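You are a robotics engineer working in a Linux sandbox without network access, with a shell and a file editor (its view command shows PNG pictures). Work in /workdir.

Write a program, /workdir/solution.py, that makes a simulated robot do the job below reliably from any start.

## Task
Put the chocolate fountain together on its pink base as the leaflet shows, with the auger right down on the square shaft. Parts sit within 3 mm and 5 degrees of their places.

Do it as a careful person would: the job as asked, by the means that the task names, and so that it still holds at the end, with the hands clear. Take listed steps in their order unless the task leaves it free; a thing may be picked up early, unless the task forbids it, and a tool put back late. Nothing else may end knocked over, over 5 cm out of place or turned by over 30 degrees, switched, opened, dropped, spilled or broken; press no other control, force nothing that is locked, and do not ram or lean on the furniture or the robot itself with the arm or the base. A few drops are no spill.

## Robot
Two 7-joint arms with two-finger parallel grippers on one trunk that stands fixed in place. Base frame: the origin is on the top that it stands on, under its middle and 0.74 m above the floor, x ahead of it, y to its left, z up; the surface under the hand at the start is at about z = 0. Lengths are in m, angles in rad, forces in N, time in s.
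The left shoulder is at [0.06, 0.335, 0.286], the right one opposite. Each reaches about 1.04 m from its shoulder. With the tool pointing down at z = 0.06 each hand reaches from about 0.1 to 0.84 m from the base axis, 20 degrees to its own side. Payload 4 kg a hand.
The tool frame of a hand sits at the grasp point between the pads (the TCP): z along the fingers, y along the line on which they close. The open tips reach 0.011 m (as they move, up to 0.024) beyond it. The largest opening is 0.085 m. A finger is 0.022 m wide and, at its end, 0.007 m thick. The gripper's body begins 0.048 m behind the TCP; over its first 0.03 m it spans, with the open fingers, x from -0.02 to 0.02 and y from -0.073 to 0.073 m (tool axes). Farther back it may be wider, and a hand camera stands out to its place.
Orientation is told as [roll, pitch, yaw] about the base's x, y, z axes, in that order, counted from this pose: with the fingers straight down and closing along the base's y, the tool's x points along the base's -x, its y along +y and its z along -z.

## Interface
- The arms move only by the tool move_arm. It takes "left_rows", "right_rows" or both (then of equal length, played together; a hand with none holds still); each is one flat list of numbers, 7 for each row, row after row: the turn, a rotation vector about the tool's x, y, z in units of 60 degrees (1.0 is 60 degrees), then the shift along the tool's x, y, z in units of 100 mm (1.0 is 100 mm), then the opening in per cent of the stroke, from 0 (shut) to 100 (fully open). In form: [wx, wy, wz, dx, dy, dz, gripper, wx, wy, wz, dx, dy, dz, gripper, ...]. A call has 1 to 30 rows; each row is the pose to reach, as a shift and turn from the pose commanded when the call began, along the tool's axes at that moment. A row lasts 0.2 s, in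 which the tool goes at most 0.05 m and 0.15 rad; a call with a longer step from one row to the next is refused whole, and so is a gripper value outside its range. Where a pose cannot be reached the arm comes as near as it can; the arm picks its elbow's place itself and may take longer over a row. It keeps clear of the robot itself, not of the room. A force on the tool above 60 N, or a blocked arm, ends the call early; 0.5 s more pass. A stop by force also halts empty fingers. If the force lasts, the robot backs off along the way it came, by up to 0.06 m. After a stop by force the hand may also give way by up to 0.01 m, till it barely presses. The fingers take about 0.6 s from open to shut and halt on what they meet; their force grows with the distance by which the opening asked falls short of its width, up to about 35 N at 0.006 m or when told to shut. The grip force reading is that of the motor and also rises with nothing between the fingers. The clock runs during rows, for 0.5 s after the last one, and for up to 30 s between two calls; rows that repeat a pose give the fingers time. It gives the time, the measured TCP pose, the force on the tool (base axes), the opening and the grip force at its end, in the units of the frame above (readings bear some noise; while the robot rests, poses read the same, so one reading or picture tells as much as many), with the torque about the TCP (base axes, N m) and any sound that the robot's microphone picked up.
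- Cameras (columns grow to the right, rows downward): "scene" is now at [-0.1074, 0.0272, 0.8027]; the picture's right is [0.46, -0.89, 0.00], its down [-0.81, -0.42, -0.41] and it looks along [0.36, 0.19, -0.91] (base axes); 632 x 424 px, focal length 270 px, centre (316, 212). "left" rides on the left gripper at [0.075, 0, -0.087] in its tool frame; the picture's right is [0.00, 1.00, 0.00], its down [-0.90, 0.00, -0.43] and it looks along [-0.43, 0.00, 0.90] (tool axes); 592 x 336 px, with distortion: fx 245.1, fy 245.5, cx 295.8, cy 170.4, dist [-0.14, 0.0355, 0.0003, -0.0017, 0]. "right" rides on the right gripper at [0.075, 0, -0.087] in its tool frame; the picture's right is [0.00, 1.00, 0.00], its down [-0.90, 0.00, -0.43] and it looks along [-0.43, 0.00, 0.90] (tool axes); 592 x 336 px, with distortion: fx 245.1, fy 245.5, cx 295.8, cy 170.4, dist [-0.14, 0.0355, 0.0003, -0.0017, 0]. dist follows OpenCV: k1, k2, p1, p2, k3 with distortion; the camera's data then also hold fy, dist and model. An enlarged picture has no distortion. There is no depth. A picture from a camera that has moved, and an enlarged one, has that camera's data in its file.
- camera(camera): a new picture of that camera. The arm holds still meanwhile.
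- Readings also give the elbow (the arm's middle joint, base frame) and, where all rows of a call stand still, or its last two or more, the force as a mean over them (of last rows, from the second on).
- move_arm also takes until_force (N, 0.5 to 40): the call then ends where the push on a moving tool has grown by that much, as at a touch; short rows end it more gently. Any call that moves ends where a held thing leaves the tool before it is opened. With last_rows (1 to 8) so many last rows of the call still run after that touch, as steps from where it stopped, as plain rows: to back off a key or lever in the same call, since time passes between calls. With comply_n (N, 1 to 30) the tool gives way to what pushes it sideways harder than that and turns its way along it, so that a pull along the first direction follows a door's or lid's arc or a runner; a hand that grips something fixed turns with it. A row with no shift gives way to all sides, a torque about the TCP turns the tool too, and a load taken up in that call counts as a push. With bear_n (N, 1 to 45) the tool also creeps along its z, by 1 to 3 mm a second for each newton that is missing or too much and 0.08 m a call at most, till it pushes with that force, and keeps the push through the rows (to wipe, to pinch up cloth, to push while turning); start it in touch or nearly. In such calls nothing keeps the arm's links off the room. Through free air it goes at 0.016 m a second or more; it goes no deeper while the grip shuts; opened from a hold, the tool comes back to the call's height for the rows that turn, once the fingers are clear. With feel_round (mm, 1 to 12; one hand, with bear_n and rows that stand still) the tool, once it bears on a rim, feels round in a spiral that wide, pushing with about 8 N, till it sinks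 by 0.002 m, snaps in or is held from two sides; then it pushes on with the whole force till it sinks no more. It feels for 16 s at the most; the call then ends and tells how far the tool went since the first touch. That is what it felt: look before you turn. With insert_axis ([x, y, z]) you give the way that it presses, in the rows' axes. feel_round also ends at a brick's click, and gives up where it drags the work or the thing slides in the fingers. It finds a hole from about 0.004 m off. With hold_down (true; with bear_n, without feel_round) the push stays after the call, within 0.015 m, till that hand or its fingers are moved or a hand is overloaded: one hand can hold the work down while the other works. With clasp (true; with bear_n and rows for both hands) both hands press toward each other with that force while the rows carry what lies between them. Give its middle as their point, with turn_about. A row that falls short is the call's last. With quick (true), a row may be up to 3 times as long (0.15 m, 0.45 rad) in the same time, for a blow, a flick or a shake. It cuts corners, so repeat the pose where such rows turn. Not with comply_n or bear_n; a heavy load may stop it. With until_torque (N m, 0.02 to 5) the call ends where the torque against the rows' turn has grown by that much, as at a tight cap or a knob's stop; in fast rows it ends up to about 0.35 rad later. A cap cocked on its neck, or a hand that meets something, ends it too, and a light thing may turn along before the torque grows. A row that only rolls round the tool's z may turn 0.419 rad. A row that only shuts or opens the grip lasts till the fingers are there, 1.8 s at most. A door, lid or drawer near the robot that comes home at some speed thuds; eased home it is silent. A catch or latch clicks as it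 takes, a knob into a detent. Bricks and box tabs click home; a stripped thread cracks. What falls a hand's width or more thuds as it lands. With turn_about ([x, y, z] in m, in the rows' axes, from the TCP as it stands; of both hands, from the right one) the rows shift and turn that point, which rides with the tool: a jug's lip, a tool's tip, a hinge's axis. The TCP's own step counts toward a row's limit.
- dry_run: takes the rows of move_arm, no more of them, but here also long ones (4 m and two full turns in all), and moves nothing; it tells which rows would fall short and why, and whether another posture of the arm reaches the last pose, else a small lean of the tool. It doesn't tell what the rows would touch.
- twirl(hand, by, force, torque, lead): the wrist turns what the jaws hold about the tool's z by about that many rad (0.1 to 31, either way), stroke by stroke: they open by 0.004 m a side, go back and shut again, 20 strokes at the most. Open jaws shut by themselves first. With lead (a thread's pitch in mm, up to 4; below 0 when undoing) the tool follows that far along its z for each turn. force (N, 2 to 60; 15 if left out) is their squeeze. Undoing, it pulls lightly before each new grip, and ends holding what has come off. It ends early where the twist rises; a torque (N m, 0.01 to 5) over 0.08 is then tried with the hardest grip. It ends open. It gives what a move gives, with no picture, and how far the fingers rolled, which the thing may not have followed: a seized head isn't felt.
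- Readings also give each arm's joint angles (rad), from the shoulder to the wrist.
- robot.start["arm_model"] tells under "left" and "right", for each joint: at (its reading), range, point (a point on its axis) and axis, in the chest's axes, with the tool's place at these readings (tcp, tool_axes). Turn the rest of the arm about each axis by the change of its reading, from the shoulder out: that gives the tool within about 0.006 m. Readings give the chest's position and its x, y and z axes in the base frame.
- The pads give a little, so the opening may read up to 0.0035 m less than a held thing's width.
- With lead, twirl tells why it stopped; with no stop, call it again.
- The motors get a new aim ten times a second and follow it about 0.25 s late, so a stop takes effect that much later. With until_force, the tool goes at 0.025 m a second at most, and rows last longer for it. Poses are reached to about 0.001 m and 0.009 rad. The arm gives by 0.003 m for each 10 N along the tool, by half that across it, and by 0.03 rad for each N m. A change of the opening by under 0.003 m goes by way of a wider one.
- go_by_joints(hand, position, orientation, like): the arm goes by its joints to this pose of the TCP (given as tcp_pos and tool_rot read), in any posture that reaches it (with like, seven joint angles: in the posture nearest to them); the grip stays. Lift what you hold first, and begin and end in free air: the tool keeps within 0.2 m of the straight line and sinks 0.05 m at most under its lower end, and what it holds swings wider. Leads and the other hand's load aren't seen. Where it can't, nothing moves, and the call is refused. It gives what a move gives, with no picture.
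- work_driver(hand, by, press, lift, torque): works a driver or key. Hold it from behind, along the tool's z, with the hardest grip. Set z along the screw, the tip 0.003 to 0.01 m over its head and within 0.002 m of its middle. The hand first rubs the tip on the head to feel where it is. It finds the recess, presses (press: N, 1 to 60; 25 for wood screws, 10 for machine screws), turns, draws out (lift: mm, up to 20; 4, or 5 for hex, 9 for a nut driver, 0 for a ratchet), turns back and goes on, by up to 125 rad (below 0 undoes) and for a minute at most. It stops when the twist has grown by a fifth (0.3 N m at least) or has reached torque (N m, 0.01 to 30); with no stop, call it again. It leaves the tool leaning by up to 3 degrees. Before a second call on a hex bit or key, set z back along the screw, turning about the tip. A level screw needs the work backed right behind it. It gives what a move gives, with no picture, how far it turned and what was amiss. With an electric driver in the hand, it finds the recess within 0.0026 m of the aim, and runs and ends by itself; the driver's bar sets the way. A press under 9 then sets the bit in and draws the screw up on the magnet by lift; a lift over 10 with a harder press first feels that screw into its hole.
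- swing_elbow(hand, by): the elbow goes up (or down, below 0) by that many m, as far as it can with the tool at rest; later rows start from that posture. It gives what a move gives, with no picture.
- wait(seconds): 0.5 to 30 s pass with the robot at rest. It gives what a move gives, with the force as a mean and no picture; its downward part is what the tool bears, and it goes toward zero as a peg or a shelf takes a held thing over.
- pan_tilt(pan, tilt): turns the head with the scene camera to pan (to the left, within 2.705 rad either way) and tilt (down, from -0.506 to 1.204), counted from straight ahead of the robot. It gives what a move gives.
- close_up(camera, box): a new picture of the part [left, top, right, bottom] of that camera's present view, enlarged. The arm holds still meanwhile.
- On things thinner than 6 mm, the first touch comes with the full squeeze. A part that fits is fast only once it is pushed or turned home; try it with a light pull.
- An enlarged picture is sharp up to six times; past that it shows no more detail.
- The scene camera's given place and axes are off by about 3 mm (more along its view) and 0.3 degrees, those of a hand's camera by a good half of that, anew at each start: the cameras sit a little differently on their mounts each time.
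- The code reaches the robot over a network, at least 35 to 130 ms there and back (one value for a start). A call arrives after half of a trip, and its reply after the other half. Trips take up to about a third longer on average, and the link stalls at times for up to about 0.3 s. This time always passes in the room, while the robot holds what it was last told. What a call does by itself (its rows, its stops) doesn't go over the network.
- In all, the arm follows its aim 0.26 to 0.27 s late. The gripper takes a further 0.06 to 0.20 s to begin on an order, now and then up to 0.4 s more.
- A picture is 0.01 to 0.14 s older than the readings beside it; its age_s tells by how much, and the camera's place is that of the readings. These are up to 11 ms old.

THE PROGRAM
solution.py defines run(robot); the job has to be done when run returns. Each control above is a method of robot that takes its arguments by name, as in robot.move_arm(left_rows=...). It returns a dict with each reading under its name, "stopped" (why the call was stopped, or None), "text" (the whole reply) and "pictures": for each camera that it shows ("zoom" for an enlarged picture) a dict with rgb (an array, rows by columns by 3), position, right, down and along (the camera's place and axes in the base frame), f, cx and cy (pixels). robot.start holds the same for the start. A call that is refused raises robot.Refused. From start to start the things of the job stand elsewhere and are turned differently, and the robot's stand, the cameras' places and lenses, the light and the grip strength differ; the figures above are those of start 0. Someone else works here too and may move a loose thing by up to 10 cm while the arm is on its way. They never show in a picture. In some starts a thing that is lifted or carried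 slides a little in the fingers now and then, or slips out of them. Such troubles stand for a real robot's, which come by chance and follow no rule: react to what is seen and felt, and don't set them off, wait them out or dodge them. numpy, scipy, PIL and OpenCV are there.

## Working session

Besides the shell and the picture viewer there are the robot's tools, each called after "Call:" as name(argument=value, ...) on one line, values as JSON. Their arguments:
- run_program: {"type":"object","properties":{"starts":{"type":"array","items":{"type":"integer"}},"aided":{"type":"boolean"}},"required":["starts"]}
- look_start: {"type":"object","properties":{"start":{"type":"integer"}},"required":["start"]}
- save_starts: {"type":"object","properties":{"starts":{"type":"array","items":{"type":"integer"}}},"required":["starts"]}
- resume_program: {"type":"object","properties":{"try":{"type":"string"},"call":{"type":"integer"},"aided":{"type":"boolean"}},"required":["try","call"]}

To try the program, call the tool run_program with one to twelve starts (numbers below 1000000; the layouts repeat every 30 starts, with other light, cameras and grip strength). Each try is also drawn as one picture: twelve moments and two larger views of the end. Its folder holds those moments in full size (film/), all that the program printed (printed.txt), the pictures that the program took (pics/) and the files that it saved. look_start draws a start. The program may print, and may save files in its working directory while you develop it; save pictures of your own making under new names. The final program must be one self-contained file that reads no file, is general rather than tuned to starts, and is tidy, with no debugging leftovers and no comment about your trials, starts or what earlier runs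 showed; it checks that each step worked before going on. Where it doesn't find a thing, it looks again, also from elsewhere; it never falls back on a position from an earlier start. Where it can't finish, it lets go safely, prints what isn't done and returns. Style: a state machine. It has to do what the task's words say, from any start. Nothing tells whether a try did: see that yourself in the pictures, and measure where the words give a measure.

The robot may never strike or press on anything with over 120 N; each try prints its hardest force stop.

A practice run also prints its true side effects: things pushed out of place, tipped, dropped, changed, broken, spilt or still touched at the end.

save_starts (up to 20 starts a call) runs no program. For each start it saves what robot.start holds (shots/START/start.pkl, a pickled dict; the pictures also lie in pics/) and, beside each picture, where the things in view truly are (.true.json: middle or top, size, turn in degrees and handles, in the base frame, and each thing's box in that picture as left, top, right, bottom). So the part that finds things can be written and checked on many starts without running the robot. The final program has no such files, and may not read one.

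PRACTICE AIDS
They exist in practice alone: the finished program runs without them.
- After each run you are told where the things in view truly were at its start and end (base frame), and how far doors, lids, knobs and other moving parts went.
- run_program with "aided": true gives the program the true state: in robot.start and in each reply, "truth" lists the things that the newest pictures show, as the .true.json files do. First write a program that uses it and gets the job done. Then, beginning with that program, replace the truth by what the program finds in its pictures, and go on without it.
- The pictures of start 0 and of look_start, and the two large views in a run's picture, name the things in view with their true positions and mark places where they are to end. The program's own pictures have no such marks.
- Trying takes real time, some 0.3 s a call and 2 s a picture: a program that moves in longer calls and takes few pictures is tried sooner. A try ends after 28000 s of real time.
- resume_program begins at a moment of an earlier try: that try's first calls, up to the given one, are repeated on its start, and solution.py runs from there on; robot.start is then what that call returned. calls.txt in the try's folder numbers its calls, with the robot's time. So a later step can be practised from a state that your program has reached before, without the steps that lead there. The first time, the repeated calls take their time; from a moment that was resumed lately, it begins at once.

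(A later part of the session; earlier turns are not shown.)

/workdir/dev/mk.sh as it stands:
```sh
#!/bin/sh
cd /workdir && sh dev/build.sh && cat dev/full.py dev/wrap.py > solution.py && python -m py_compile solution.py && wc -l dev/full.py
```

View /workdir/runs/039_start156/film.png

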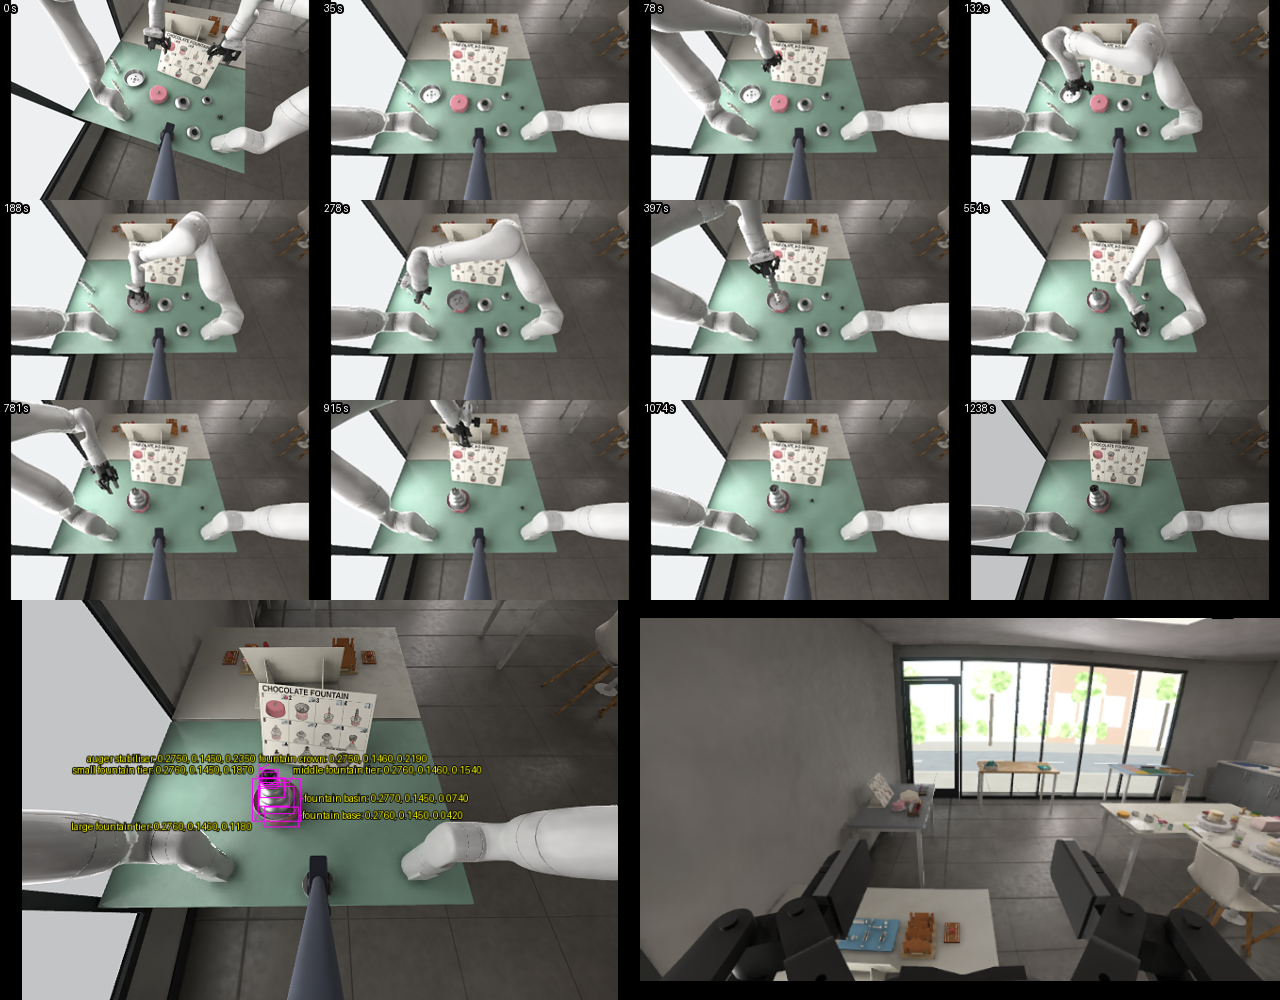

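```bash
cd /workdir; sed -n '38,200p' src/a_base.py; cat src/b_parts.py
```

```text
# ---------------------------------------------------------------- frames

def turn(vector):
    """Rotation matrices for rotation vectors of any leading shape."""
    vector = np.asarray(vector, float)
    return Rotation.from_rotvec(vector.reshape(-1, 3)).as_matrix().reshape(vector.shape + (3,))


def turn_of(matrix):
    return Rotation.from_matrix(matrix.reshape(-1, 3, 3)).as_rotvec().reshape(matrix.shape[:-1])


def about_z(angle):
    return turn(np.multiply.outer(angle, UP))


def frame(place=(0, 0, 0), axes=np.eye(3)):
    place, axes = np.asarray(place, float), np.asarray(axes, float)
    pose = np.zeros(np.broadcast_shapes(place.shape[:-1], axes.shape[:-2]) + (4, 4))
    pose[..., :3, :3], pose[..., :3, 3], pose[..., 3, 3] = axes, place, 1
    return pose


def upright(x, y, z=0.0, yaw=0.0):
    return frame(np.stack(np.broadcast_arrays(x, y, z), -1), about_z(yaw))


def shifted(pose, by):
    return frame(pose[..., :3, 3] + by, pose[..., :3, :3])


def carry(pose, points):
    return points @ np.swapaxes(pose[..., :3, :3], -1, -2) + pose[..., None, :3, 3]


def local(pose, points):
    return (points - pose[..., None, :3, 3]) @ pose[..., :3, :3]


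def blend(start, end, share):
    """The pose that lies the given share of the way from one pose to another."""
    swing = turn_of(start[:3, :3].T @ end[:3, :3])
    return frame(start[:3, 3] + np.multiply.outer(share, end[:3, 3] - start[:3, 3]),
                 start[:3, :3] @ turn(np.multiply.outer(share, swing)))


def yaw_of(pose):
    return np.arctan2(pose[..., 1, 0] - pose[..., 0, 1], pose[..., 0, 0] + pose[..., 1, 1])


def lean_of(pose):
    return np.arccos(np.clip(pose[2, 2], -1, 1))


def apart(one, other):
    return np.linalg.norm(one[:2, 3] - other[:2, 3])


def offset(one, other):
    """How far and by what angle two poses differ."""
    return np.linalg.norm(one[:3, 3] - other[:3, 3]), np.linalg.norm(turn_of(one[:3, :3].T @ other[:3, :3]))


def wrap(angle, period=2 * np.pi):
    return (angle + period / 2) % period - period / 2


def unit(vectors):
    return vectors / (np.linalg.norm(vectors, axis=-1, keepdims=True) + 1e-12)


def polar(radius, angle, height):
    return np.stack(np.broadcast_arrays(radius * np.cos(angle), radius * np.sin(angle), height), -1)


# ---------------------------------------------------------------- the parts

CELL = 0.25      # mm, the grain of a part's section map
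AURA = 130       # mm, how far round a part its distances are tabled


def lookup(image, columns, rows):
    return image[np.clip(rows + 0.5, 0, image.shape[0] - 1).astype(np.int32),
                 np.clip(columns + 0.5, 0, image.shape[1] - 1).astype(np.int32)]


def stroke(corners, step=1.0):
    """Points along a line through the corners (mm), and its direction at each."""
    corners = np.asarray(corners, float)
    points, ways = [], []
    for start, end in zip(corners, corners[1:]):
        count = max(1, round(np.linalg.norm(end - start) / step))
        points.append(start + np.outer((np.arange(count) + 0.5) / count, end - start))
        ways.append(np.tile(unit(end - start), (count, 1)))
    return np.vstack(points), np.vstack(ways)


def section_map(outline, size):
    cells = np.zeros(size, np.uint8)
    cv2.fillPoly(cells, [np.round((np.array(outline) / CELL - 0.5) * 16).astype(np.int32)], 1, shift=4)
    return cells.astype(bool)


@dataclass
class Ribs:
    """What breaks a part's roundness: count equal features, with the edges of one of them."""
    count: int
    lines: list
    section: list = None
    covers: object = None


@dataclass(eq=False)
class Part:
    """A solid of revolution: its half section (r, z), the circles and walls that show as edges."""
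    name: str
    section: list
    rings: list
    walls: list
    ribs: Ribs = None

    def __post_init__(self):
        self.corners = corners = np.array(self.section + (self.ribs and self.ribs.section or []), float)
        self.radius, self.height = corners.max(0) * MM
        self.size = max(self.radius, self.height / 2)
        self.period = 2 * np.pi / self.ribs.count if self.ribs else 0.0
        size = (corners.max(0)[::-1] / CELL + 2).astype(int)
        self.body = section_map(self.section, size)
        self.rib_body = section_map(self.ribs.section, size) if self.ribs and self.ribs.section else None
        air = np.ones((round(self.height / MM) + 2 * AURA, round(self.radius / MM) + AURA), np.uint8)
        for outline in filter(None, (self.section, self.ribs and self.ribs.section)):
            cv2.fillPoly(air, [np.rint(np.add(outline, (0, AURA))).astype(np.int32)], 0)
        self.aura = cv2.distanceTransform(air, cv2.DIST_L2, cv2.DIST_MASK_PRECISE) * MM
        hull = cv2.approxPolyDP(cv2.convexHull(corners.astype(np.float32)), 2, True)[:, 0]
        self.skin = np.vstack([polar(r, np.linspace(0, 2 * np.pi, 1 + int(r / 4.5), endpoint=False), z)
                               for r, z in np.vstack([hull, stroke(np.vstack([hull, hull[:1]]), 40)[0]])]) * MM
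        rows, columns = np.argwhere(self.body)[::self.body.sum() // 200].T + 0.5
        self.flesh = polar(columns, np.arange(len(rows)) * 2.4, rows) * CELL * MM

    def middle(self, pose):
        return pose[..., :3, 3] + pose[..., :3, 2] * self.height / 2

    def placed(self, middles, axes):
        return frame(middles - axes[..., 2] * self.height / 2, axes)

    def stature(self, axes):
        """How high the middle is above the lowest point."""
        r, z = self.corners.T * MM
        return (np.hypot(axes[..., 2, :1], axes[..., 2, 1:2]) * r - axes[..., 2, 2:] * (z - self.height / 2)).max(-1)

    def lowest(self, pose):
        return self.middle(pose)[2] - self.stature(pose[:3, :3])

    def distance(self, points):
        """How far points in the part's frame are from it, with its ribs taken as going all round."""
        return lookup(self.aura, np.hypot(points[..., 0], points[..., 1]) / MM, points[..., 2] / MM + AURA)

    def contains(self, points):
        x, y, z = np.moveaxis(points / MM, -1, 0)
        r = np.hypot(x, y)
        row, column = np.floor(z / CELL).astype(int), (r / CELL).astype(int)
        near = (row >= 0) & (row < self.body.shape[0]) & (column < self.body.shape[1])
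        inside = np.zeros(r.shape, bool)
        inside[near] = self.body[row[near], column[near]]
        if self.rib_body is not None:
            near[near] = self.rib_body[row[near], column[near]]
            inside[near] |= self.ribs.covers(r[near], wrap(np.arctan2(y[near], x[near]), self.period), z[near])
        return inside

    def hides(self, points, eye, skip=0.0):
        """Whether the part stands between points and an eye, all in its own frame."""
        way = unit(eye - points)
        flat = np.maximum((way[:, :2] ** 2).sum(1), 1e-9)
        middle = -(points[:, :2] * way[:, :2]).sum(1) / flat
        spread = middle ** 2 - ((points[:, :2] ** 2).sum(1) - self.radius ** 2) / flat
        half = np.sqrt(np.maximum(spread, 0))
        ends = np.sort((np.array([[0], [self.height]]) - points[:, 2]) / (way[:, 2] + 1e-9), 0)
        first = np.maximum(np.maximum(middle - half, ends[0]), skip)
        last = np.minimum(middle + half, ends[1])
        hidden = np.zeros(len(points), bool)
        rays = np.flatnonzero((spread > 0) & (last > first))
        if len(rays):
            steps = np.linspace(first[rays], last[rays], int((last - first)[rays].max() / (0.8 * MM)) + 2)
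            hidden[rays] = self.contains(points[rays] + steps[..., None] * way[rays]).any(0)
        return hidden

    def edges(self, eye, step):
        """The edge points that an eye sees, their directions, and which belong to the ribs."""
        step, (x, y, z) = step / MM, eye / MM
        points, ways = [], []
        for r, height in self.rings:
            angle = np.linspace(0, 2 * np.pi, max(10, int(2 * np.pi * r / step)), endpoint=False)
            points.append(polar(r, angle, height))
            ways.append(polar(1, angle + np.pi / 2, 0))
        for wall in self.walls:
            at, along = stroke(wall, step)
            cosine = (at[:, 0] + along[:, 0] * (z - at[:, 1]) / along[:, 1]) / (np.hypot(x, y) + 1e-9)
            at, along, cosine = (v[abs(cosine) < 1] for v in (at, along, cosine))
            for side in (1, -1):
                angle = np.arctan2(y, x) + side * np.arccos(cosine)
                points.append(polar(at[:, 0], angle, at[:, 1]))
                ways.append(polar(along[:, 0], angle, along[:, 1]))
        round_count = sum(map(len, points))
        for line in self.ribs.lines if self.ribs else ():
            at, along = stroke(line, step)
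            for axes in about_z(np.arange(self.ribs.count) * self.period):
                points.append(at @ axes.T)
                ways.append(along @ axes.T)
        points, ways = np.vstack(points) * MM, np.vstack(ways)
        ribbed = np.arange(len(points)) >= round_count
        sight = unit(eye - points)
        across = np.cross(sight, ways)
        aside = 0.45 * MM * unit(across)
        seen = ~(self.hides(points + aside, eye, 0.7 * MM) & self.hides(points - aside, eye, 0.7 * MM))
        seen &= np.linalg.norm(across, axis=1) > 0.25
        return points[seen], ways[seen], ribbed[seen]


def arc(radius, half, height, count=4):
    return list(polar(radius, np.linspace(-half, half, count), height))


def tier(name, rim, collar, bore, top):
    shoulder = top - 12
    angle = np.linspace(0, 87, 13) * DEG
    dome = list(zip(collar + (rim - collar) * np.cos(angle), 2 + (shoulder - 1.5) * np.sin(angle)))
    lining = np.subtract(dome, polar(1.6, angle, 0)[:, :2])[::-1]
    section = [(rim, 0), *dome, (collar, shoulder), (collar, top),
               (bore, top), (bore, shoulder - 1.5), *lining, (rim - 1.6, 0)]
    return Part(name, section, [(rim, 0), (rim - 1.6, 0), (collar, top), (bore, top), (bore, shoulder - 1.5)],
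                [dome, [(collar, shoulder), (collar, top)]])


def shaft():
    lines = [[(4, 4, 69), (4, 4, 81)], [(4, -4, 81), (4, 4, 81), (2.2, 2.2, 84), (2.2, -2.2, 84)]]
    return Ribs(4, lines, [(0, 69), (5.7, 69), (5.7, 81), (3.1, 84), (0, 84)],
                lambda r, angle, z: r * np.cos(angle) < np.interp(z, (81, 84), (4, 2.2)))


def lugs(inner=26.3, outer=30.3, half=15 * DEG, foot=2.6, top=19.5):
    lines = [arc(outer, half, top), arc(inner, half, top)]
    for side in (half, -half):
        lines += [polar(np.array([outer, outer, inner, inner]), side, np.array([foot, top, top, foot]))]
    return Ribs(4, lines, [(inner, foot), (outer, foot), (outer, top), (inner, top)],
                lambda r, angle, z: abs(angle) < half)


def flight(turns, radius=13.0):
    """Points on the upper face of the auger's flight, so many turns on from its upper end."""
    return polar(radius, (2 * turns + 1) * np.pi, 132 + 17.2 * turns)


def flights(thick=1.2):
    edge = flight(np.linspace(-6.5, 0, 200))
    foot, top = edge[0, 2] - thick, edge[-1, 2]
    return Ribs(1, [edge, edge - thick * UP, flight(0, np.array([5, 13]))],
                [(4, foot), (13, foot), (13, top), (4, top)],
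                lambda r, angle, z: (flight(angle / (2 * np.pi) - 0.5)[..., 2] - z) % 17.2 < thick)


def windows(radius=24.7, size=4.5, height=7.0):
    angle = np.linspace(0, 2 * np.pi, 11)
    return Ribs(4, [polar(radius, size * np.cos(angle) / radius, height + size * np.sin(angle))])


def fins(half=1.1):
    section = [(7.5, 0), (19.5, 0), (21.5, 3), (21.5, 4.5), (7.5, 7.5)]
    lines = [[(r, side, z) for r, z in section] for side in (half, -half)]
    return Ribs(6, lines + [[(21.5, -half, 4), (21.5, half, 4)]], section,
                lambda r, angle, z: r * abs(np.sin(angle)) < half)


BASE = Part("base",
            [(0, 0), (70, 0), (70, 8), (66.2, 50), (60, 56.4), (8.8, 56.4), (8.8, 68), (7.4, 69.4), (0, 69.4)],
            [(66.2, 50), (60, 56.4), (8.8, 56.4), (7.4, 69.4)],
            [[(70, 8), (66.2, 50)], [(8.8, 56.4), (8.8, 68)]], shaft())
BASIN = Part("basin",
             [(9.3, 0), (68, 0), (82.7, 35.8), (79.7, 35.8), (66, 2.6), (12.4, 2.6), (12.4, 11.7), (9.3, 11.7)],
             [(82.7, 35.8), (79.7, 35.8), (68, 0), (66, 2.6), (12.4, 11.7), (9.3, 11.7)],
             [[(68, 0), (82.7, 35.8)]], lugs())
AUGER = Part("auger",
             [(0, 0), (13, 0), (13, 3), (8.8, 4), (8.8, 17), (4.7, 18), (4.7, 139), (2.6, 143), (2.6, 164),
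              (1.2, 166), (0, 166)],
             [(13, 0), (13, 3), (2.6, 164), (1.2, 166)],
             [[(8.8, 4), (8.8, 17)], [(4.7, 18), (4.7, 139), (2.6, 143), (2.6, 164)]], flights())
STOREYS = [(24.7, 0, 62), (22.7, 62, 96), (20.3, 96, 129), (18.0, 129, 155)]
TOWER = Part("tower",
             [(15, 0)] + [(r, z) for r, low, high in STOREYS for z in (low, high - 1)] + [(17.3, 155), (15, 155)],
             [(24.7, 0), (15, 155), (17.3, 155)] + [(r, high - 1) for r, low, high in STOREYS[:3]],
             [[(r, low), (r, high - 1)] for r, low, high in STOREYS], windows())
LARGE = tier("large tier", 59.7, 26.4, 23.3, 35)
MIDDLE = tier("middle tier", 48.8, 23.9, 20.9, 32)
SMALL = tier("small tier", 37.8, 21.4, 18.4, 29)
CROWN = Part("crown",
             [(18.5, 0), (21.8, 0), (21.8, 9.5), (24.9, 12.6), (27.6, 28), (25, 28), (22.3, 11.5), (14.4, 11.5),
              (14.4, 9.5), (18.5, 9.5)],
             [(27.6, 28), (25, 28), (22.3, 11.5), (14.4, 11.5), (21.8, 0), (24.9, 12.6)],
             [[(21.8, 0), (21.8, 9.5)], [(24.9, 12.6), (27.6, 28)]])
STABILISER = Part("stabiliser",
                  [(0, 0), (8, 0), (8, 29.5), (4.5, 33), (0, 33)],
                  [(8, 29.5), (4.5, 33)],
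                  [[(8, 0), (8, 29.5)]], fins())
SLIM = (AUGER, STABILISER)
PARTS = (BASE, BASIN, AUGER, TOWER, LARGE, MIDDLE, SMALL, CROWN, STABILISER)

# The leans (degrees) in which a part can come to rest on the table.
RESTS = dict.fromkeys(PARTS, (0, 180)) | {AUGER: (0, 90), TOWER: (0, 90, 180), CROWN: (0, 78, 180),
                                          STABILISER: (0, 114, 180)}


@dataclass(frozen=True)
class Step:
    """One step of the leaflet. Lengths are in mm; seat and entry are heights of the part's foot above the table."""
    part: Part
    seat: float          # where it ends
    entry: float         # where it begins to slip over what is there already
    run: float           # the last stretch above its seat, on which it has nothing to catch on
    play: float          # how far it may be aimed off the middle of what it goes on
    width: float         # between the fingers
    fingertip: float     # the fingers' lowest point above its foot
    tilts: tuple         # the least, the best and the greatest angle (degrees) between fingers and axis
    steady: float        # the lean (degrees) from which it still falls back on its foot
    waists: tuple        # where it can be pinched when it has fallen over: values for fingertip, width and wall
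    wall: float = 0      # if the fingers pinch only its wall, how far from its axis their tips are
    slack: float = 30    # by how much the fingers open wider on their way to it

    def pinched(self, fingertip, width, wall=0):
        return replace(self, fingertip=fingertip, width=width, wall=wall)

    @property
    def spread(self):
        return min(STROKE, (self.width + self.slack) * MM)


STEPS = (Step(BASIN, 56.4, 84, 8, 0.8, 59.5, 6.5, (0, 0, 45), 30, ()),
         Step(AUGER, 69.4, 84, 5, 1.5, 26, 103, (0, 0, 90), 0, ((75, 26), (114, 26), (40, 26))),
         Step(TOWER, 59.7, 235.4, 11, 1.5, 36, 131, (0, 0, 90), 0, ((79, 45.4), (112, 40.6), (42, 49.4), (142, 36))),
         Step(LARGE, 100, 235.4, 18, 0.6, 52.5, 24.5, (56, 62, 70), 66, ((31, 52.5), (19, 5.5, 47))),
         Step(MIDDLE, 138, 235.4, 18, 0.6, 47.5, 21.5, (46, 55, 70), 66, ((28, 47.5), (17, 5.5, 38))),
         Step(SMALL, 172.5, 235.4, 18, 0.6, 42.5, 18.5, (0, 0, 65), 64, ((25, 42.5), (15, 5.5, 29.5))),
         Step(CROWN, 205, 235.4, 6, 0.5, 55.4, 12, (0, 0, 65), 38, ((26, 55.4), (5, 43.6))),
         Step(STABILISER, 218, 235.4, 8, 1.2, 16, 18, (0, 0, 65), 30, ((23, 16),)))
STEP_OF = {step.part: step for step in STEPS}
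```

```bash
cd /workdir; cat src/e_rig.py src/f_plan.py
```

```text
# ---------------------------------------------------------------- the controls

class Rig:
    """The robot's controls and readings, in terms of poses."""

    def __init__(self, robot):
        self.robot, self.now = robot, dict(robot.start)
        self.arms = {hand: Arm(self.now["arm_model"][hand], self.now["chest position"]) for hand in HANDS}
        self.grips = dict.fromkeys(HANDS, 100.0)
        self.wholes = dict(self.now["pictures"])
        self.mounts = {camera: np.zeros(6) for camera in self.wholes}
        self.lenses = {hand: np.linalg.inv(self.tool(hand)) @ camera_pose(self.wholes[hand]) for hand in HANDS}

    def call(self, control, **arguments):
        reply = getattr(self.robot, control)(**arguments)
        self.now.update(reply)
        if "left the tool" in (reply.get("stopped") or ""):
            raise Dropped
        return reply

    def tool(self, hand):
        axes = Rotation.from_euler("xyz", self.now[hand + "_tool_rot"]).as_matrix() @ FINGERS_DOWN
        return frame(self.now[hand + "_tcp_pos"], axes)

    def joints(self, hand):
        return np.array(self.now[hand + "_joint angles"])

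    def opening(self, hand):
        return self.now[hand + "_opening"]

    def rows(self, hand, poses):
        steps = np.linalg.inv(self.tool(hand)) @ np.array(poses)
        turns, shifts = turn_of(steps[:, :3, :3]) / (60 * DEG), steps[:, :3, 3] / (100 * MM)
        return {hand + "_rows": np.hstack([turns, shifts, np.full((len(steps), 1), self.grips[hand])]).ravel().tolist()}

    def play(self, hand, poses, **guard):
        """Runs one row for each pose, and tells whether all of them ran."""
        while len(poses):
            count = 1
            while count < min(30, len(poses)) and offset(self.tool(hand), poses[count])[1] < 2.6:
                count += 1
            reply = self.call("move_arm", **self.rows(hand, poses[:count]), **guard)
            if reply["stopped"] or offset(self.tool(hand), poses[count - 1])[0] > 0.02:
                return False
            poses = poses[count:]
        return True

    def follow(self, hand, poses, pace=0.025, **guard):
        """Moves the tool through the poses at so much a row, and tells whether nothing stopped it."""
        rows = [self.tool(hand)]
        for pose in poses:
            distance, angle = offset(rows[-1], pose)
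            count = max(1, int(np.ceil(max(distance / pace, angle / min(0.13, 6 * pace)))))
            rows += list(blend(rows[-1], pose, np.arange(1, count + 1) / count))
        return self.play(hand, rows[1:], **guard)

    def shift(self, hand, by, pace, **guard):
        """Moves the tool without a turn, by whole mm: the arm does not resolve less, and would hunt."""
        return self.follow(hand, [shifted(self.tool(hand), np.round(by, 3))], pace, **guard)

    def grip(self, hand, opening):
        self.grips[hand] = float(np.clip(100 * opening / STROKE, 0, 100))
        self.play(hand, [self.tool(hand)] * 2)

    def swing(self, hand, goal, splits=3):
        """Goes straight in the joints to a posture, in stretches that keep the tool near a straight line."""
        start = self.joints(hand)
        tools = self.arms[hand].forward(np.linspace(start, goal, 11))[0]
        places = tools[:, :3, 3]
        direct = (np.linalg.norm(places - np.linspace(places[0], places[-1], 11), axis=1).max() < 0.08
                  and places[:, 2].min() > places[[0, -1], 2].min() - 0.025 and abs(goal - start)[:6].max() < 1.3)
        if direct or not splits:
            angles = Rotation.from_matrix(tools[-1, :3, :3] @ FINGERS_DOWN).as_euler("xyz")
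            try:
                reply = self.call("go_by_joints", hand=hand, position=places[-1].tolist(),
                                  orientation=angles.tolist(), like=goal.tolist())
                return not reply["stopped"] and abs(self.joints(hand) - goal).max() < 0.3
            except self.robot.Refused:
                if not splits:
                    return False
        return self.swing(hand, (start + goal) / 2, splits - 1) and self.swing(hand, goal, splits - 1)

    def view(self, camera):
        """The camera's present geometry, without taking a picture."""
        given = self.tool(camera) @ self.lenses[camera] if camera in HANDS else camera_pose(self.wholes[camera])
        return View(self.wholes[camera], given, self.mounts[camera])

    def picture(self, camera):
        self.wholes[camera] = self.call("camera", camera=camera)["pictures"][camera]
        return Picture(self.wholes[camera], self.mounts[camera])

    def turn_head(self, pan, tilt):
        self.call("pan_tilt", pan=float(pan), tilt=float(tilt))
        return self.picture("scene")

    def zoom(self, camera, points):
        """An enlarged picture that takes in the points."""
        view = self.view(camera)
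        view.set_mount(np.zeros(6))
        pixels = np.clip(view.project(points), 0, view.size)
        size = view.size * np.clip(((np.ptp(pixels, axis=0) + 8) / view.size).max(), 1 / 6, 1)
        corner = np.clip((pixels.min(0) + pixels.max(0) - size) / 2, 0, view.size - size)
        box = np.append(corner, corner + size).round().astype(int).tolist()
        return Picture(self.call("close_up", camera=camera, box=box)["pictures"]["zoom"], self.mounts[camera])


# ---------------------------------------------------------------- planning

HOVER = 0.09         # how far behind a grasp the hand begins to reach for it
SAG = 0.017          # how far a part may slide down in the fingers
OVER = 0.03          # how far above the stack a part arrives
LANDING = 0.05       # how far above the table a part arrives that is set aside
TWIST = 100 * DEG    # the turn within which the auger's socket must meet the square shaft
REST = np.array([0, -0.3, 0, 0.85, 0, 0.95, 0])
HEFTS = np.array([1, 1, 0.7, 0.8, 0.4, 0.5, 0.2])       # how much each joint's turn counts toward a way's length
LIFTS = (0.02, 0.04, 0.07, 0.1, 0.15, 0.25)
RISE = (0, 0.1, 0.3, 0.6)
WAY = 23             # poses on a flight


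def stood_up(pose):
    return frame(pose[:3, 3], turn(unit(np.cross(pose[:3, 2], UP)) * lean_of(pose)) @ pose[:3, :3])


def withdrawn(step, tool, share=1.0):
    """A tool on its way back from a part let go. A finger within a bowl dips, so that the bowl slides off it."""
    dip = 50 * DEG * share * bool(step.wall)
    axes = turn(dip * unit(np.cross(UP, tool[..., :3, 2]))) @ tool[..., :3, :3]
    return frame(backed(tool, share * HOVER)[..., :3, 3] - 0.03 * dip * UP, axes)


@dataclass
class Errand:
    """A part is to go from its start to its seat on the stack, or else aside, to stand on the table."""
    step: Step
    start: np.ndarray
    seat: np.ndarray
    stack: tuple
    aside: bool


@dataclass
class Plan:
    """Which hand runs an errand, how it grasps the part, and its posture where it hovers before that."""
    hand: str
    errand: Errand
    cost: float = np.inf
    grasp: np.ndarray = None
    joints: np.ndarray = None
    lift: np.ndarray = None


class Planner:
    """Chooses postures and paths by trying many at random."""

    def __init__(self, rig, room):
        self.rig, self.room = rig, room
        self.random = np.random.default_rng(1)

    def postures(self, hand, tools, near=None):
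        """A posture for each tool pose, from a random or a near one, and whether it gets there with room to spare."""
        arm = self.rig.arms[hand]
        seeds = self.random.normal((0, 0.5, 0, 1.6, 0, 0.9, 0), (0.5, 0.3, 0.6, 0.3, 0.9, 0.9, 1.4), (len(tools), 7))
        way = tools[:, :3, 3] - arm.foot
        seeds[:, 0] += np.arctan2(way[:, 1], way[:, 0]) * arm.axes[0, 2]
        if near is not None:
            seeds[::2] = near[::2]
        joints, left = arm.solve(np.clip(seeds, arm.low + 0.3, arm.high - 0.3), tools, 22)
        return joints, (left < 0.002) & (arm.freedom(joints) > 0.1)

    def from_robot(self, hand, points, rested):
        """From both arms' columns and from the other arm, as it stands or at rest."""
        tool, joints, _ = self.rig.arms[other(hand)].forward(REST if rested else self.rig.joints(other(hand)))
        corners = [joints[1], joints[3], joints[5], tool[:3, 3]]
        limbs = list(zip(corners, corners[1:], (0.065, 0.065, 0.1)))
        limbs += [(arm.foot, arm.foot + 0.3 * UP, 0.06) for arm in self.rig.arms.values()]
        return np.min([from_line(points, start, end) - radius for start, end, radius in limbs], 0)

    def clearance(self, hand, joints, opening, near=(), gone=(), rested=False):
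        """The arm's least gap from room and robot, and that from the table and from the parts it works on."""
        centres, radii = self.rig.arms[hand].balls(joints, opening)
        gaps = self.room.distance(centres, near + gone)
        upper = len(radii) - LINK_BALLS // 2
        gaps[..., :upper] = np.minimum(gaps[..., :upper], self.from_robot(hand, centres[..., :upper, :], rested))
        palm = slice(PAD_BALLS, -LINK_BALLS - 2)
        folded = np.linalg.norm(centres[..., palm, None, :] - centres[..., None, upper:, :], axis=-1).min(-1)
        gaps[..., palm] = np.minimum(gaps[..., palm], folded - radii[-1])
        close = np.minimum(centres[..., 2] - self.room.floor(), self.room.from_parts(centres, near)) - radii
        return (gaps - radii).min(-1), close[..., PAD_BALLS if near else 0:upper].min(-1)

    def gap(self, hand, joints, load=(), grasp=None):
        """The least gap of the arm, and of the part that it holds by a grasp, from all else."""
        gap = np.minimum(*self.clearance(hand, joints, self.rig.opening(hand), gone=load))
        for part in load:
            skin = carry(self.rig.arms[hand].forward(joints)[0] @ np.linalg.inv(grasp), part.skin)
            gaps = self.room.distance(skin, load), self.from_robot(hand, skin, False), skin[..., 2]
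            gap = np.minimum(gap, np.min(gaps, (0, -1)))
        return gap

    def route(self, hand, goal, *load):
        """Postures between which the arm can go straight in its joints, from where it is to the goal."""
        arm, ends = self.rig.arms[hand], np.array([self.rig.joints(hand), goal])
        raised = [arm.solve(ends, shifted(arm.forward(ends)[0], rise * UP), 8)[0] for rise in (0.06, 0.15, 0.28)]
        weights = self.random.dirichlet((1, 1, 0.1 if load else 0.7), 40)
        between = weights @ np.vstack([ends, REST]) + self.random.normal(0, 0.25, (40, 7))
        nodes = np.vstack(raised + [between])
        nodes = np.vstack([ends, nodes[(arm.freedom(nodes) > 0.05) & (self.gap(hand, nodes, *load) > 0.01)]])
        lengths = np.linalg.norm((nodes[:, None] - nodes) * HEFTS, axis=-1) + 0.1
        start_gap, goal_gap = self.gap(hand, ends, *load) - 0.003

        @lru_cache(None)
        def gaps(one, two):
            share = np.linspace(0, 1, int(lengths[one, two] / 0.03) + 2)[:, None]
            return self.gap(hand, nodes[one] + share * (nodes[two] - nodes[one]), *load)

        def free(one, two, margin):
            gone = np.linspace(0, lengths[one, two], len(gaps(one, two)))
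            rise = min(0.1, 4 * margin) * gone
            needed = np.minimum(start_gap + rise if one == 0 else margin, goal_gap + rise[::-1] if two == 1 else margin)
            return (gaps(one, two) >= np.minimum(needed, margin)).all()

        for margin in (0.045, 0.025, 0.01, 0.004):
            costs = lengths.copy()
            for _ in range(120):
                before = shortest_path(costs, indices=0, return_predecessors=True)[1]
                if before[1] < 0:
                    break
                path = [1]
                while path[0] != 0:
                    path.insert(0, before[path[0]])
                blocked = next((leg for leg in zip(path, path[1:]) if not free(*leg, margin)), None)
                if blocked is None:
                    return nodes[path]
                costs[blocked] = 0
        return None

    def way_out(self, hand, goal):
        """The last pose on the straight way to a goal before the arm would come too close to something."""
        tools = blend(self.rig.tool(hand), goal, np.linspace(0, 1, 10))
        postures = self.rig.arms[hand].track(self.rig.joints(hand)[None], tools[None])[0][0]
        gaps = self.clearance(hand, postures, self.rig.opening(hand), gone=PARTS)[0]
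        return tools[np.logical_and.accumulate(gaps >= min(gaps[0], 0.004) - 0.003)][-1]

    def views(self, hand, point, ranges, slants, count=600):
        """Free postures whose camera sees a point from these ranges and slants; their cameras' poses and costs."""
        draw = self.random.uniform
        tilt = draw(-10, 50, count) * DEG
        axes = about_z(draw(-np.pi, np.pi, count)) @ turn(np.multiply.outer(tilt, (0, 1, 0))) @ FINGERS_DOWN
        sight = unit(np.stack([draw(-0.4, 0.4, count), draw(-0.35, -0.05, count), np.ones(count)], -1))
        eyes = frame(axes=axes) @ self.rig.lenses[hand]
        way = (eyes[:, :3, :3] @ sight[..., None])[..., 0]
        eyes[:, :3, 3] = point - way * draw(*ranges, (count, 1))
        slant = np.arccos(-way[:, 2]) / DEG
        eyes = eyes[(slant > slants[0]) & (slant < slants[1])]
        arm, tools = self.rig.arms[hand], eyes @ np.linalg.inv(self.rig.lenses[hand])
        here = self.rig.joints(hand)
        near, left = arm.solve(np.tile(here, (len(tools), 1)), tools, 22)
        joints, fine = self.postures(hand, tools)
        joints, eyes = np.vstack([near, joints]), np.vstack([eyes, eyes])
        fine = np.append((left < 0.002) & (arm.freedom(near) > 0.1), fine)
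        joints, eyes = joints[fine], eyes[fine]
        costs = 3 * dread(self.gap(hand, joints) - 0.015, 0.04) + dread(arm.freedom(joints), 0.4)
        costs += 0.3 * np.linalg.norm((joints - here) * (1, 1, 1, 1, 0.7, 0.7, 0.3), axis=1)
        fine = np.isfinite(costs)
        return joints[fine], eyes[fine], costs[fine]

    def flights(self, hand, errand, start, count):
        """Random paths of an upright part: lifted, carried in a bow round the shoulder, raised to above the stack."""
        foot, share, normal = self.rig.arms[hand].foot, np.linspace(0, 1, WAY), self.random.normal
        one, two = (complex(*(pose[:3, 3] - foot)[:2]) for pose in (start, errand.seat))
        turns = (np.angle(two) - np.angle(one)) * share
        bows = normal(0, (0.09, 0.04), (count, 2)) * self.random.choice((0.1, 0.6, 1), (count, 1))
        track = (np.interp(share, (0, 1), (abs(one), abs(two))) * np.exp(1j * (np.angle(one) + turns))
                 + 1j * np.exp(1j * np.angle(two - one)) * (bows @ np.sin(np.outer((1, 2), np.pi * share))))
        near = np.clip(1 - (abs(track - two) - errand.step.part.radius - BASIN.radius - 0.015) / 0.08, 0, 1)
        lifts = self.random.choice(LIFTS, (count, 1), p=(0.35, 0.25, 0.15, 0.1, 0.08, 0.07))
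        heights = lifts + np.maximum(errand.step.entry * MM + OVER - lifts, 0) * near
        sweeps = turns * self.random.random((count, 1)) + normal(0, 0.9, (count, 1)) * share
        way = frame(foot + polar(abs(track), np.angle(track), heights), about_z(sweeps) @ start[:3, :3])
        return np.concatenate([shifted(start, (heights[:, :1] * RISE)[..., None] * UP), way], 1)

    def exposure(self, part, flights):
        """The cost of carrying a part high, far, or over other things."""
        places = flights[:, -WAY:, :3, 3]
        gaps = self.room.distance(places * (1, 1, 0) + 0.02 * UP, (part,)) - part.radius
        lengths = np.linalg.norm(np.diff(places[..., :2], axis=1), axis=-1)
        return (lengths * (1 + 8 * np.clip(1 - gaps[:, 1:] / 0.03, 0, 1))).sum(1) + 15 * places[..., 2].mean(1)

    def deliveries(self, hand, errand, joints, grasp, start):
        """Draws a flight for each posture and grasp, and tells what each costs up to the hand's retreat."""
        arm, step, part = self.rig.arms[hand], errand.step, errand.step.part
        flights = self.flights(hand, errand, start, len(joints))
        drops = np.outer(step.seat * MM - flights[:, -1, 2, 3], np.linspace(0.2, 1, 5))
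        down = shifted(flights[:, -1:], drops[..., None] * UP)
        twists = upright(0, 0, 0, TWIST * np.sin(np.linspace(0, np.pi, 17 * (part is AUGER))))
        tools = np.concatenate([flights, down, down[:, -1:] @ twists], 1) @ grasp[:, None]
        retreats = backed(tools[:, -1:], np.array([0.5, 1]) * HOVER)
        postures, fine = arm.track(joints, np.concatenate([tools, retreats], 1))
        strides = np.diff(postures, axis=1) * (1, 1, 1, 1, 1, 1, 0.4)
        rough = (arm.strain(postures) + 0.12 * np.linalg.norm(strides, axis=-1).sum(1)
                 + 3 * np.maximum(abs(strides).max((1, 2)) - 0.3, 0) + self.exposure(part, flights))
        costs = np.full(len(joints), np.inf)
        best = np.array([index for index in np.argsort(rough) if fine[index] and np.isfinite(rough[index])])
        for batch in (best[first:first + 40] for first in range(0, len(best), 40)):
            if costs.min() < rough[batch[0]] + 0.3:
                break
            far, close = self.clearance(hand, postures[batch], step.width * MM + 0.008, errand.stack, (part,), True)
            skin = carry(flights[batch, -WAY:], part.skin - SAG * UP * (part.skin[:, 2:] < 2 * MM))
            load = np.minimum(self.room.distance(skin, errand.stack + (part,)), self.from_robot(hand, skin, True))
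            costs[batch] = (rough[batch] + 4 * dread(far.min(1) - 0.003, 0.03) + dread(close.min(1), 0.008)
                            + 4 * dread(load.min((1, 2)) - 0.008, 0.03)
                            + dread(self.room.from_parts(skin, errand.stack).min((1, 2)) - 0.006, 0.006))
        return flights, costs

    def landings(self, hand, errand, starts, grasp):
        """Draws a way of standing the part on the table for each posture and grasp: the posture above it, the cost."""
        arm, step, part, count = self.rig.arms[hand], errand.step, errand.step.part, len(grasp)
        places = grid((0.15, self.room.ends[0] + 0.15), (0.55, self.room.ends[1] - 0.15), 0.02)
        reach = np.min([np.linalg.norm(places - arm.foot, axis=1) for arm in self.rig.arms.values()], 0)
        way = np.linalg.norm(places[:, :2] - errand.seat[:2, 3], axis=1)
        costs = (4 * dread(self.room.distance(places + 0.02 * UP, (part,)) - part.radius - 0.02, 0.1)
                 + 4 * dread(reach - 0.2, 0.15) + 3 * abs(way - 0.27))
        odds = np.exp(-2 * costs)
        drawn = self.random.choice(len(places), count, p=odds / odds.sum())
        most = 95 if lean_of(errand.start) > 140 * DEG and len(RESTS[part]) > 2 else step.steady
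        leans = self.random.uniform(0.7 if step.wall else -0.2, 1, count).clip(0) * most
        tipped = turn(unit(np.cross(UP, grasp[:, :3, 2])) * leans[:, None] * DEG)
        tipped[3::4], leans[3::4] = errand.start[:3, :3], 240      # as a last resort it is laid down as it lay
        axes = about_z(self.random.uniform(-np.pi, np.pi, count)) @ tipped
        tools = frame(places[drawn] - UP * (axes[:, 2] @ part.skin.T).min(1)[:, None], axes) @ grasp
        joints, fine = self.postures(hand, shifted(tools, LANDING * UP), starts)
        postures, tracked = arm.track(joints, np.stack([withdrawn(step, tools, share) for share in (0, 0.5, 1)], 1))
        far, close = self.clearance(hand, np.hstack([joints[:, None], postures]), step.spread, (), (part,), True)
        costs = (costs[drawn] + leans / 40 + 3 * (leans > step.steady) + arm.strain(postures)
                 + 4 * dread(far.min(1) - 0.005, 0.03) + dread(close.min(1) + 0.002, 0.012)
                 + 0.7 * np.linalg.norm((joints - starts) * HEFTS, axis=1))
        return joints, np.where(fine & tracked, costs, np.inf)

    def lifts(self, hand, errand, joints, grasp):
        """Draws a way of lifting the part from where it lies for each posture and grasp, and tells what each costs."""
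        arm, step, part, start = self.rig.arms[hand], errand.step, errand.step.part, errand.start
        skin = carry(start, part.skin)
        threaded = np.linalg.norm(part.middle(start)[:2] - errand.seat[:2, 3]) < 0.02
        lifts = self.random.normal(0, 0.06, (len(joints), 3)) * self.random.choice((0, not threaded), (len(joints), 1))
        lifts[:, 2] = max(0.1, threaded * (step.entry * MM + 0.03 - skin[:, 2].min()))
        ways = lifts[:, None] * np.array([0.05, 0.12, 0.25, 0.4, 0.6, 0.8, 1])[:, None]
        postures, fine = arm.track(joints, shifted((start @ grasp)[:, None], ways))
        far, close = self.clearance(hand, postures, step.width * MM, errand.stack, (part,), True)
        load = self.room.distance(skin + ways[:, :, None], (part,)).min(-1)
        return lifts, np.where(fine, dread(np.minimum(far, close).min(1), 0.01) + arm.strain(postures)
                               + np.clip(1 - load / 0.004, 0, 1).sum(1) + 3 * np.hypot(*lifts.T[:2]), np.inf)

    def holds(self, errand, count):
        """Random grasps of the part where the hand has room, and what speaks against each."""
        step, part, draw = errand.step, errand.step.part, self.random.uniform
        least, best, most = np.array(step.tilts) * DEG
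        tilts = np.where(draw(size=count) < 0.3, best, draw(least, most, count))
        yaws = draw(-np.pi, np.pi, count)
        yaws -= wrap(yaws, part.period) if part is BASIN else 0
        grasp, costs = grasps(step, yaws, tilts), 1.2 * abs(tilts - best)
        if step.wall:
            grasp, costs = nips(step, yaws) @ upright(0, 0, 0, np.pi * (draw(size=count) < 0.5)), np.full(count, 1.4)
        elif lean_of(errand.start) > 40 * DEG:
            up, count = errand.start[2, :3], 5 * count
            yaws = np.arctan2(up[1], up[0]) + self.random.normal(0, 0.25 / max(np.hypot(*up[:2]), 0.1), count)
            tilts, bites = lean_of(errand.start) + draw(-1.3, 1.3, count), draw(0.003, 0.014, count)
            grasp = pinches(step, yaws, tilts, bites) @ upright(0, 0, 0, np.pi * (draw(size=count) < 0.5))
            flush = part.distance(carry(grasp, hand_balls(step.width * MM)[:PAD_BALLS, :3])).min(1) > 2.5 * MM
            grasp, costs = grasp[flush], 1.4 - 100 * bites[flush]
        balls = np.vstack([hand_balls(step.spread), hand_balls(step.width * MM)[:PAD_BALLS]])
        for back in (0, 0.012, 0.024, 0.04):
            centres = carry(backed(errand.start @ grasp, back), balls[:, :3])
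            things, table = (np.array([self.room.distance(centres, (part,)), centres[..., 2]]) - balls[:, 3]).min(-1)
            costs = costs + dread(things - MM, 0.01) + dread(table, 0.005)
            free = np.flatnonzero(np.isfinite(costs))[:700]
            grasp, costs = grasp[free], costs[free]
        return grasp, costs

    def fetch(self, hand, errand, count):
        """The best way that this hand has of grasping the part such that it can also deliver it."""
        arm, step, plan = self.rig.arms[hand], errand.step, Plan(hand, errand)
        grasp, costs = self.holds(errand, count)
        joints, fine = self.postures(hand, errand.start @ grasp)
        if not fine.any():
            return plan
        grasp, costs = grasp[fine], costs[fine]
        postures, fine = arm.track(joints[fine], backed((errand.start @ grasp)[:, None], np.linspace(0, HOVER, 4)))
        far, close = self.clearance(hand, postures, step.spread, (step.part,) + errand.stack * errand.aside, (), True)
        costs += 4 * dread(far.min(1) - 0.002, 0.03) + dread(close.min(1), 0.008) + arm.strain(postures)
        costs[~fine] = np.inf
        if not np.isfinite(costs).any():
            return plan
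        odds = np.exp(costs.min() - costs)
        drawn = self.random.choice(len(costs), count, p=odds / odds.sum())
        grasp, postures, costs, lifts = grasp[drawn], postures[drawn], costs[drawn], np.zeros((count, 3))
        if errand.aside:
            lifts, effort = self.lifts(hand, errand, postures[:, 0], grasp)
            landings = self.landings(hand, errand, np.repeat(postures[:, 0], 4, 0), np.repeat(grasp, 4, 0))[1]
            costs += effort + landings.reshape(-1, 4).min(1)
        else:
            costs += self.deliveries(hand, errand, postures[:, 0], grasp, errand.start)[1]
        best = costs.argmin()
        return Plan(hand, errand, costs[best], grasp[best], postures[best, -1], lifts[best])

    def delivery(self, hand, errand, grasp):
        """The best flight for the part that the hand has just taken, or None."""
        start = self.rig.tool(hand) @ np.linalg.inv(grasp)
        for count in (500, 1500):
            joints = np.tile(self.rig.joints(hand), (count, 1))
            flights, costs = self.deliveries(hand, errand, joints, np.tile(grasp, (count, 1, 1)), start)
            if np.isfinite(costs.min()):
                return flights[costs.argmin()]
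        return None

    def landing(self, hand, errand, grasp):
        """The best postures from which to set down the part that the hand holds."""
        joints, costs = self.landings(hand, errand, np.tile(self.rig.joints(hand), (6000, 1)),
                                      np.tile(grasp, (6000, 1, 1)))
        return joints[np.argsort(costs)[:min(4, np.isfinite(costs).sum())]]
```

```bash
cd /workdir; grep "REAL DROP" runs/03*/log.txt | sed 's/runs.//; s/.log.txt: *#[0-9]* !! REAL DROP//' | awk '{print}' | cut -c1-100 | sort -k2,2 -k3,3 | head -90; cat dev/inj.py dev/mki.sh
```

```text
030_start65 auger bring [230.11 -90.39 149.16] y164 l0.2
032_start91 auger bring [333.84 447.72  98.78] y-108 l0.4
035_start123 auger bring [247.24 437.29  71.06] y-109 l0.2
038_start132 auger bring [356.41 105.94  70.26] y-114 l0.1
039_start137 auger bring [276.76 276.4  150.77] y-178 l0.3
039_start156 auger bring [258.72 330.33 148.76] y-97 l0.6
030_start71 auger remove [ 345.59 -264.87   74.83] y133 l89.9
030_start65 auger set_down [330.36  50.1   23.84] y-144 l0.1
032_start79 basin bring [298.66 189.33  96.03] y-96 l0.1
034_start100 basin bring [241.94 119.54 111.77] y92 l0.5
034_start100 basin bring [242.37 120.57 112.32] y2 l0.2
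035_start123 basin bring [310.29 203.14  81.67] y19 l0.7
030_start71 basin take [ 564.6  -293.62   35.23] y66 l0.1
031_start76 crown bring [ 419.02 -222.4    20.95] y-39 l0.3
031_start76 crown bring [557.25 -39.79  99.32] y133 l0.3
033_start91 crown bring [232.17 280.35 120.26] y-52 l0.2
034_start100 crown bring [165.81 104.35 134.97] y114 l0.5
039_start152 crown bring [335.79 582.2   19.99] y71 l0.4
039_start156 crown bring [220.94 467.04  20.41] y-50 l0.3
032_start90 large tier bring [256.36  52.4  169.02] y79 l0.2
034_start95 large tier bring [ 386.35 -438.59   99.51] y90 l0.1
035_start124 large tier take [ 246.6  -175.82   88.79] y165 l0.1
031_start76 middle tier bring [396.33 319.58  25.38] y-108 l0.4
032_start77 middle tier bring [ 486.34 -310.83   69.93] y27 l0.3
032_start79 middle tier bring [ 385.4  -166.82  104.49] y-46 l0.3
032_start90 middle tier bring [317.05 -74.87  19.72] y119 l0.1
032_start94 middle tier remove [224.57   6.45 262.01] y-57 l0.6
034_start103 middle tier bring [ 324.32 -203.01   20.91] y136 l0.1
036_start109 middle tier remove [ 497.55 -300.66  118.67] y150 l179.7
036_start109 middle tier remove [ 514.44 -300.14  113.  ] y-116 l179.7
036_start109 middle tier remove [ 532.21 -265.94  401.8 ] y89 l131.3
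038_start132 middle tier bring [ 238.43 -388.78   20.27] y27 l0.2
030_start60 small tier bring [174.98  10.44  95.59] y-78 l0.0
032_start93 small tier bring [ 227.72 -180.55   18.54] y97 l0.5
032_start94 small tier bring [ 155.76 -168.38  108.45] y-65 l0.5
032_start94 small tier bring [ 328.41 -166.39  102.82] y-107 l0.5
038_start132 small tier bring [ 425.78 -208.67   39.07] y-80 l0.4
038_start132 small tier remove [ 456.33 -378.52   82.53] y-58 l0.1
038_start133 small tier bring [348.88 -87.41  58.31] y12 l0.3
039_start134 small tier bring [ 186.01 -282.12   40.08] y175 l0.1
039_start150 small tier bring [287.57 -64.95  19.32] y104 l0.2
039_start151 small tier bring [ 351.13 -237.43   19.93] y-74 l0.4
030_start71 stabiliser bring [387.99  81.35 212.93] y-147 l0.5
031_start76 stabiliser bring [599.34 193.37  92.66] y151 l0.3
032_start78 stabiliser bring [358.26 -87.44  20.25] y76 l0.3
034_start95 stabiliser bring [ 317.56 -128.02  180.29] y-176 l0.1
034_start95 stabiliser bring [ 321.72 -280.97   57.59] y72 l0.3
035_start123 stabiliser bring [366.29 126.08  21.22] y171 l0.4
037_start109 stabiliser bring [ 408.15 -239.91   19.32] y11 l0.4
039_start156 stabiliser bring [359.27 -56.13  19.9 ] y-74 l0.1
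031_start76 tower bring [ 540.6  -214.05   21.52] y1 l0.4
032_start77 tower bring [332.07 395.15  39.63] y-100 l0.3
032_start77 tower bring [399.71 414.45  69.75] y-68 l0.5
032_start79 tower bring [200.34 443.14  19.14] y-110 l0.4
032_start93 tower bring [232.01  15.33 135.42] y-43 l0.2
034_start100 tower bring [334.51 177.96  20.5 ] y111 l0.3
034_start100 tower bring [406.93 241.41  40.96] y-152 l0.3
034_start103 tower bring [229.43 239.85  32.22] y-67 l0.2
032_start93 tower remove [197.86 -75.71 102.48] y-134 l5.8
030_start65 tower take [256.97 211.9   36.46] y-77 l0.2
035_start109 tower take [200.46 475.87  39.84] y-177 l0.5


# ================= drop injection
_rows=Rig.rows; _S['open']=None; _DROPS=[]
def _rw(s,hand,poses):
    o=_rows(s,hand,poses)
    if _S['open'] is not None:
        t=np.reshape(o[hand+'_rows'],(-1,7)); t[_S['open']:,6]=min(100,(s.opening(hand)+.03)/STROKE*100); o={hand+'_rows':t.ravel().tolist()}
    return o
Rig.rows=_rw
def inject(job,tools,share):
    rig,hand=job.rig,job.hand; rows=[rig.tool(hand)]
    for pose in tools:
        d,a=offset(rows[-1],pose); n=max(1,int(np.ceil(max(d/.02,a/.12)))); rows+=list(blend(rows[-1],pose,np.arange(1,n+1)/n))
    rows=rows[1:]; k=max(3,min(len(rows)-1,int(share*len(rows)))); first=max(0,k-8)
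    if first: rig.play(hand,rows[:first])
    _S['open']=k-first
    try: rig.play(hand,(rows+[rows[-1]]*3)[first:k+3])
    finally: _S['open']=None
    rig.grips[hand]=min(100,rig.opening(hand)/STROKE*100)
    log('   INJECT',job.step.part.name,k,len(rows),_p(rows[k]@np.linalg.inv(job.grasp)))
    return rows[k]@np.linalg.inv(job.grasp)

def _todo(s):
    if 'todo' not in _S:
        r=np.random.default_rng(int(1e4*abs(np.sum(s.rig.robot.start['left_tcp_pos'])+np.sum(s.rig.robot.start['left_force'])))+_INJ[0])
        _S['todo']=[(k,r.uniform(lo,hi)) for k,p,lo,hi in _INJ[1:] if r.random()<p]; log('   todo',_S['todo'])
    while _S['todo'] and _S['todo'][0][0]<s.done: _S['todo'].pop(0)
    return _S['todo']
_bring=Job.bring
def bring(s):
    todo=_todo(s)
    if not todo or todo[0][0]!=s.done or todo[0][1]>1: return _bring(s)
    _,share=todo.pop(0); _S['inj']=_S.get('inj',0)+1
    F=s.planner.delivery(s.hand,s.plan.errand,s.grasp); inject(s,F@s.grasp,share); raise Dropped
Job.bring=bring
_insert=Job.insert
def insert(s):
    todo=_todo(s)
    if todo and todo[0][0]==s.done and 2.5>todo[0][1]>1:
        _,share=todo.pop(0); _S['inj']=_S.get('inj',0)+1
        top=s.load()[2,3]; s.lower(top+(share-1)*(s.step.seat*MM-top),np.zeros(3))
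        s.rig.grip(s.hand,s.rig.opening(s.hand)+.012); s.rig.grip(s.hand,0); log('   INJECT in insert',s.part.name,_p(s.load()),s.rig.opening(s.hand))
    return _insert(s)
Job.insert=insert
class _Flip:
    def __init__(s,r): s.r=r
    def __getattr__(s,n): return getattr(s.r,n)
    def uniform(s,*a,**k): return s.r.uniform(.85,1,a[2]) if a[:1]==(-0.2,) else s.r.uniform(*a,**k)
_take=Job.take
def take(s):
    nxt=_take(s); todo=_todo(s)
    if nxt==s.bring and todo and todo[0][0]==s.done and todo[0][1]>2.5:
        todo.pop(0); _S['inj']=_S.get('inj',0)+1; log('   INJECT flip',s.part.name)
        s.plan.errand.step=replace(s.step,steady=135); s.plan.lift=.1*UP; r=s.planner.random; s.planner.random=_Flip(r)
        try: return s.remove()
        finally: s.planner.random=r
    return nxt
Job.take=take
#!/bin/sh
# usage: mki.sh "{layout: [(step index, share of flight), ...]}"
cd /workdir && sh dev/mk.sh && cat dev/inj.py >> solution.py && echo "_INJ=$1" >> solution.py && python -m py_compile solution.py
```

```bash
cd /workdir; sh dev/mki.sh "[77,(0,.25,.1,.95),(1,.25,.1,.95),(2,.25,.1,.85),(3,.25,.2,.85),(4,.25,.2,.85),(5,.3,.3,.85),(6,.3,.3,.85),(7,.25,.3,.85)]"
```

```text
2196 dev/full.py
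```

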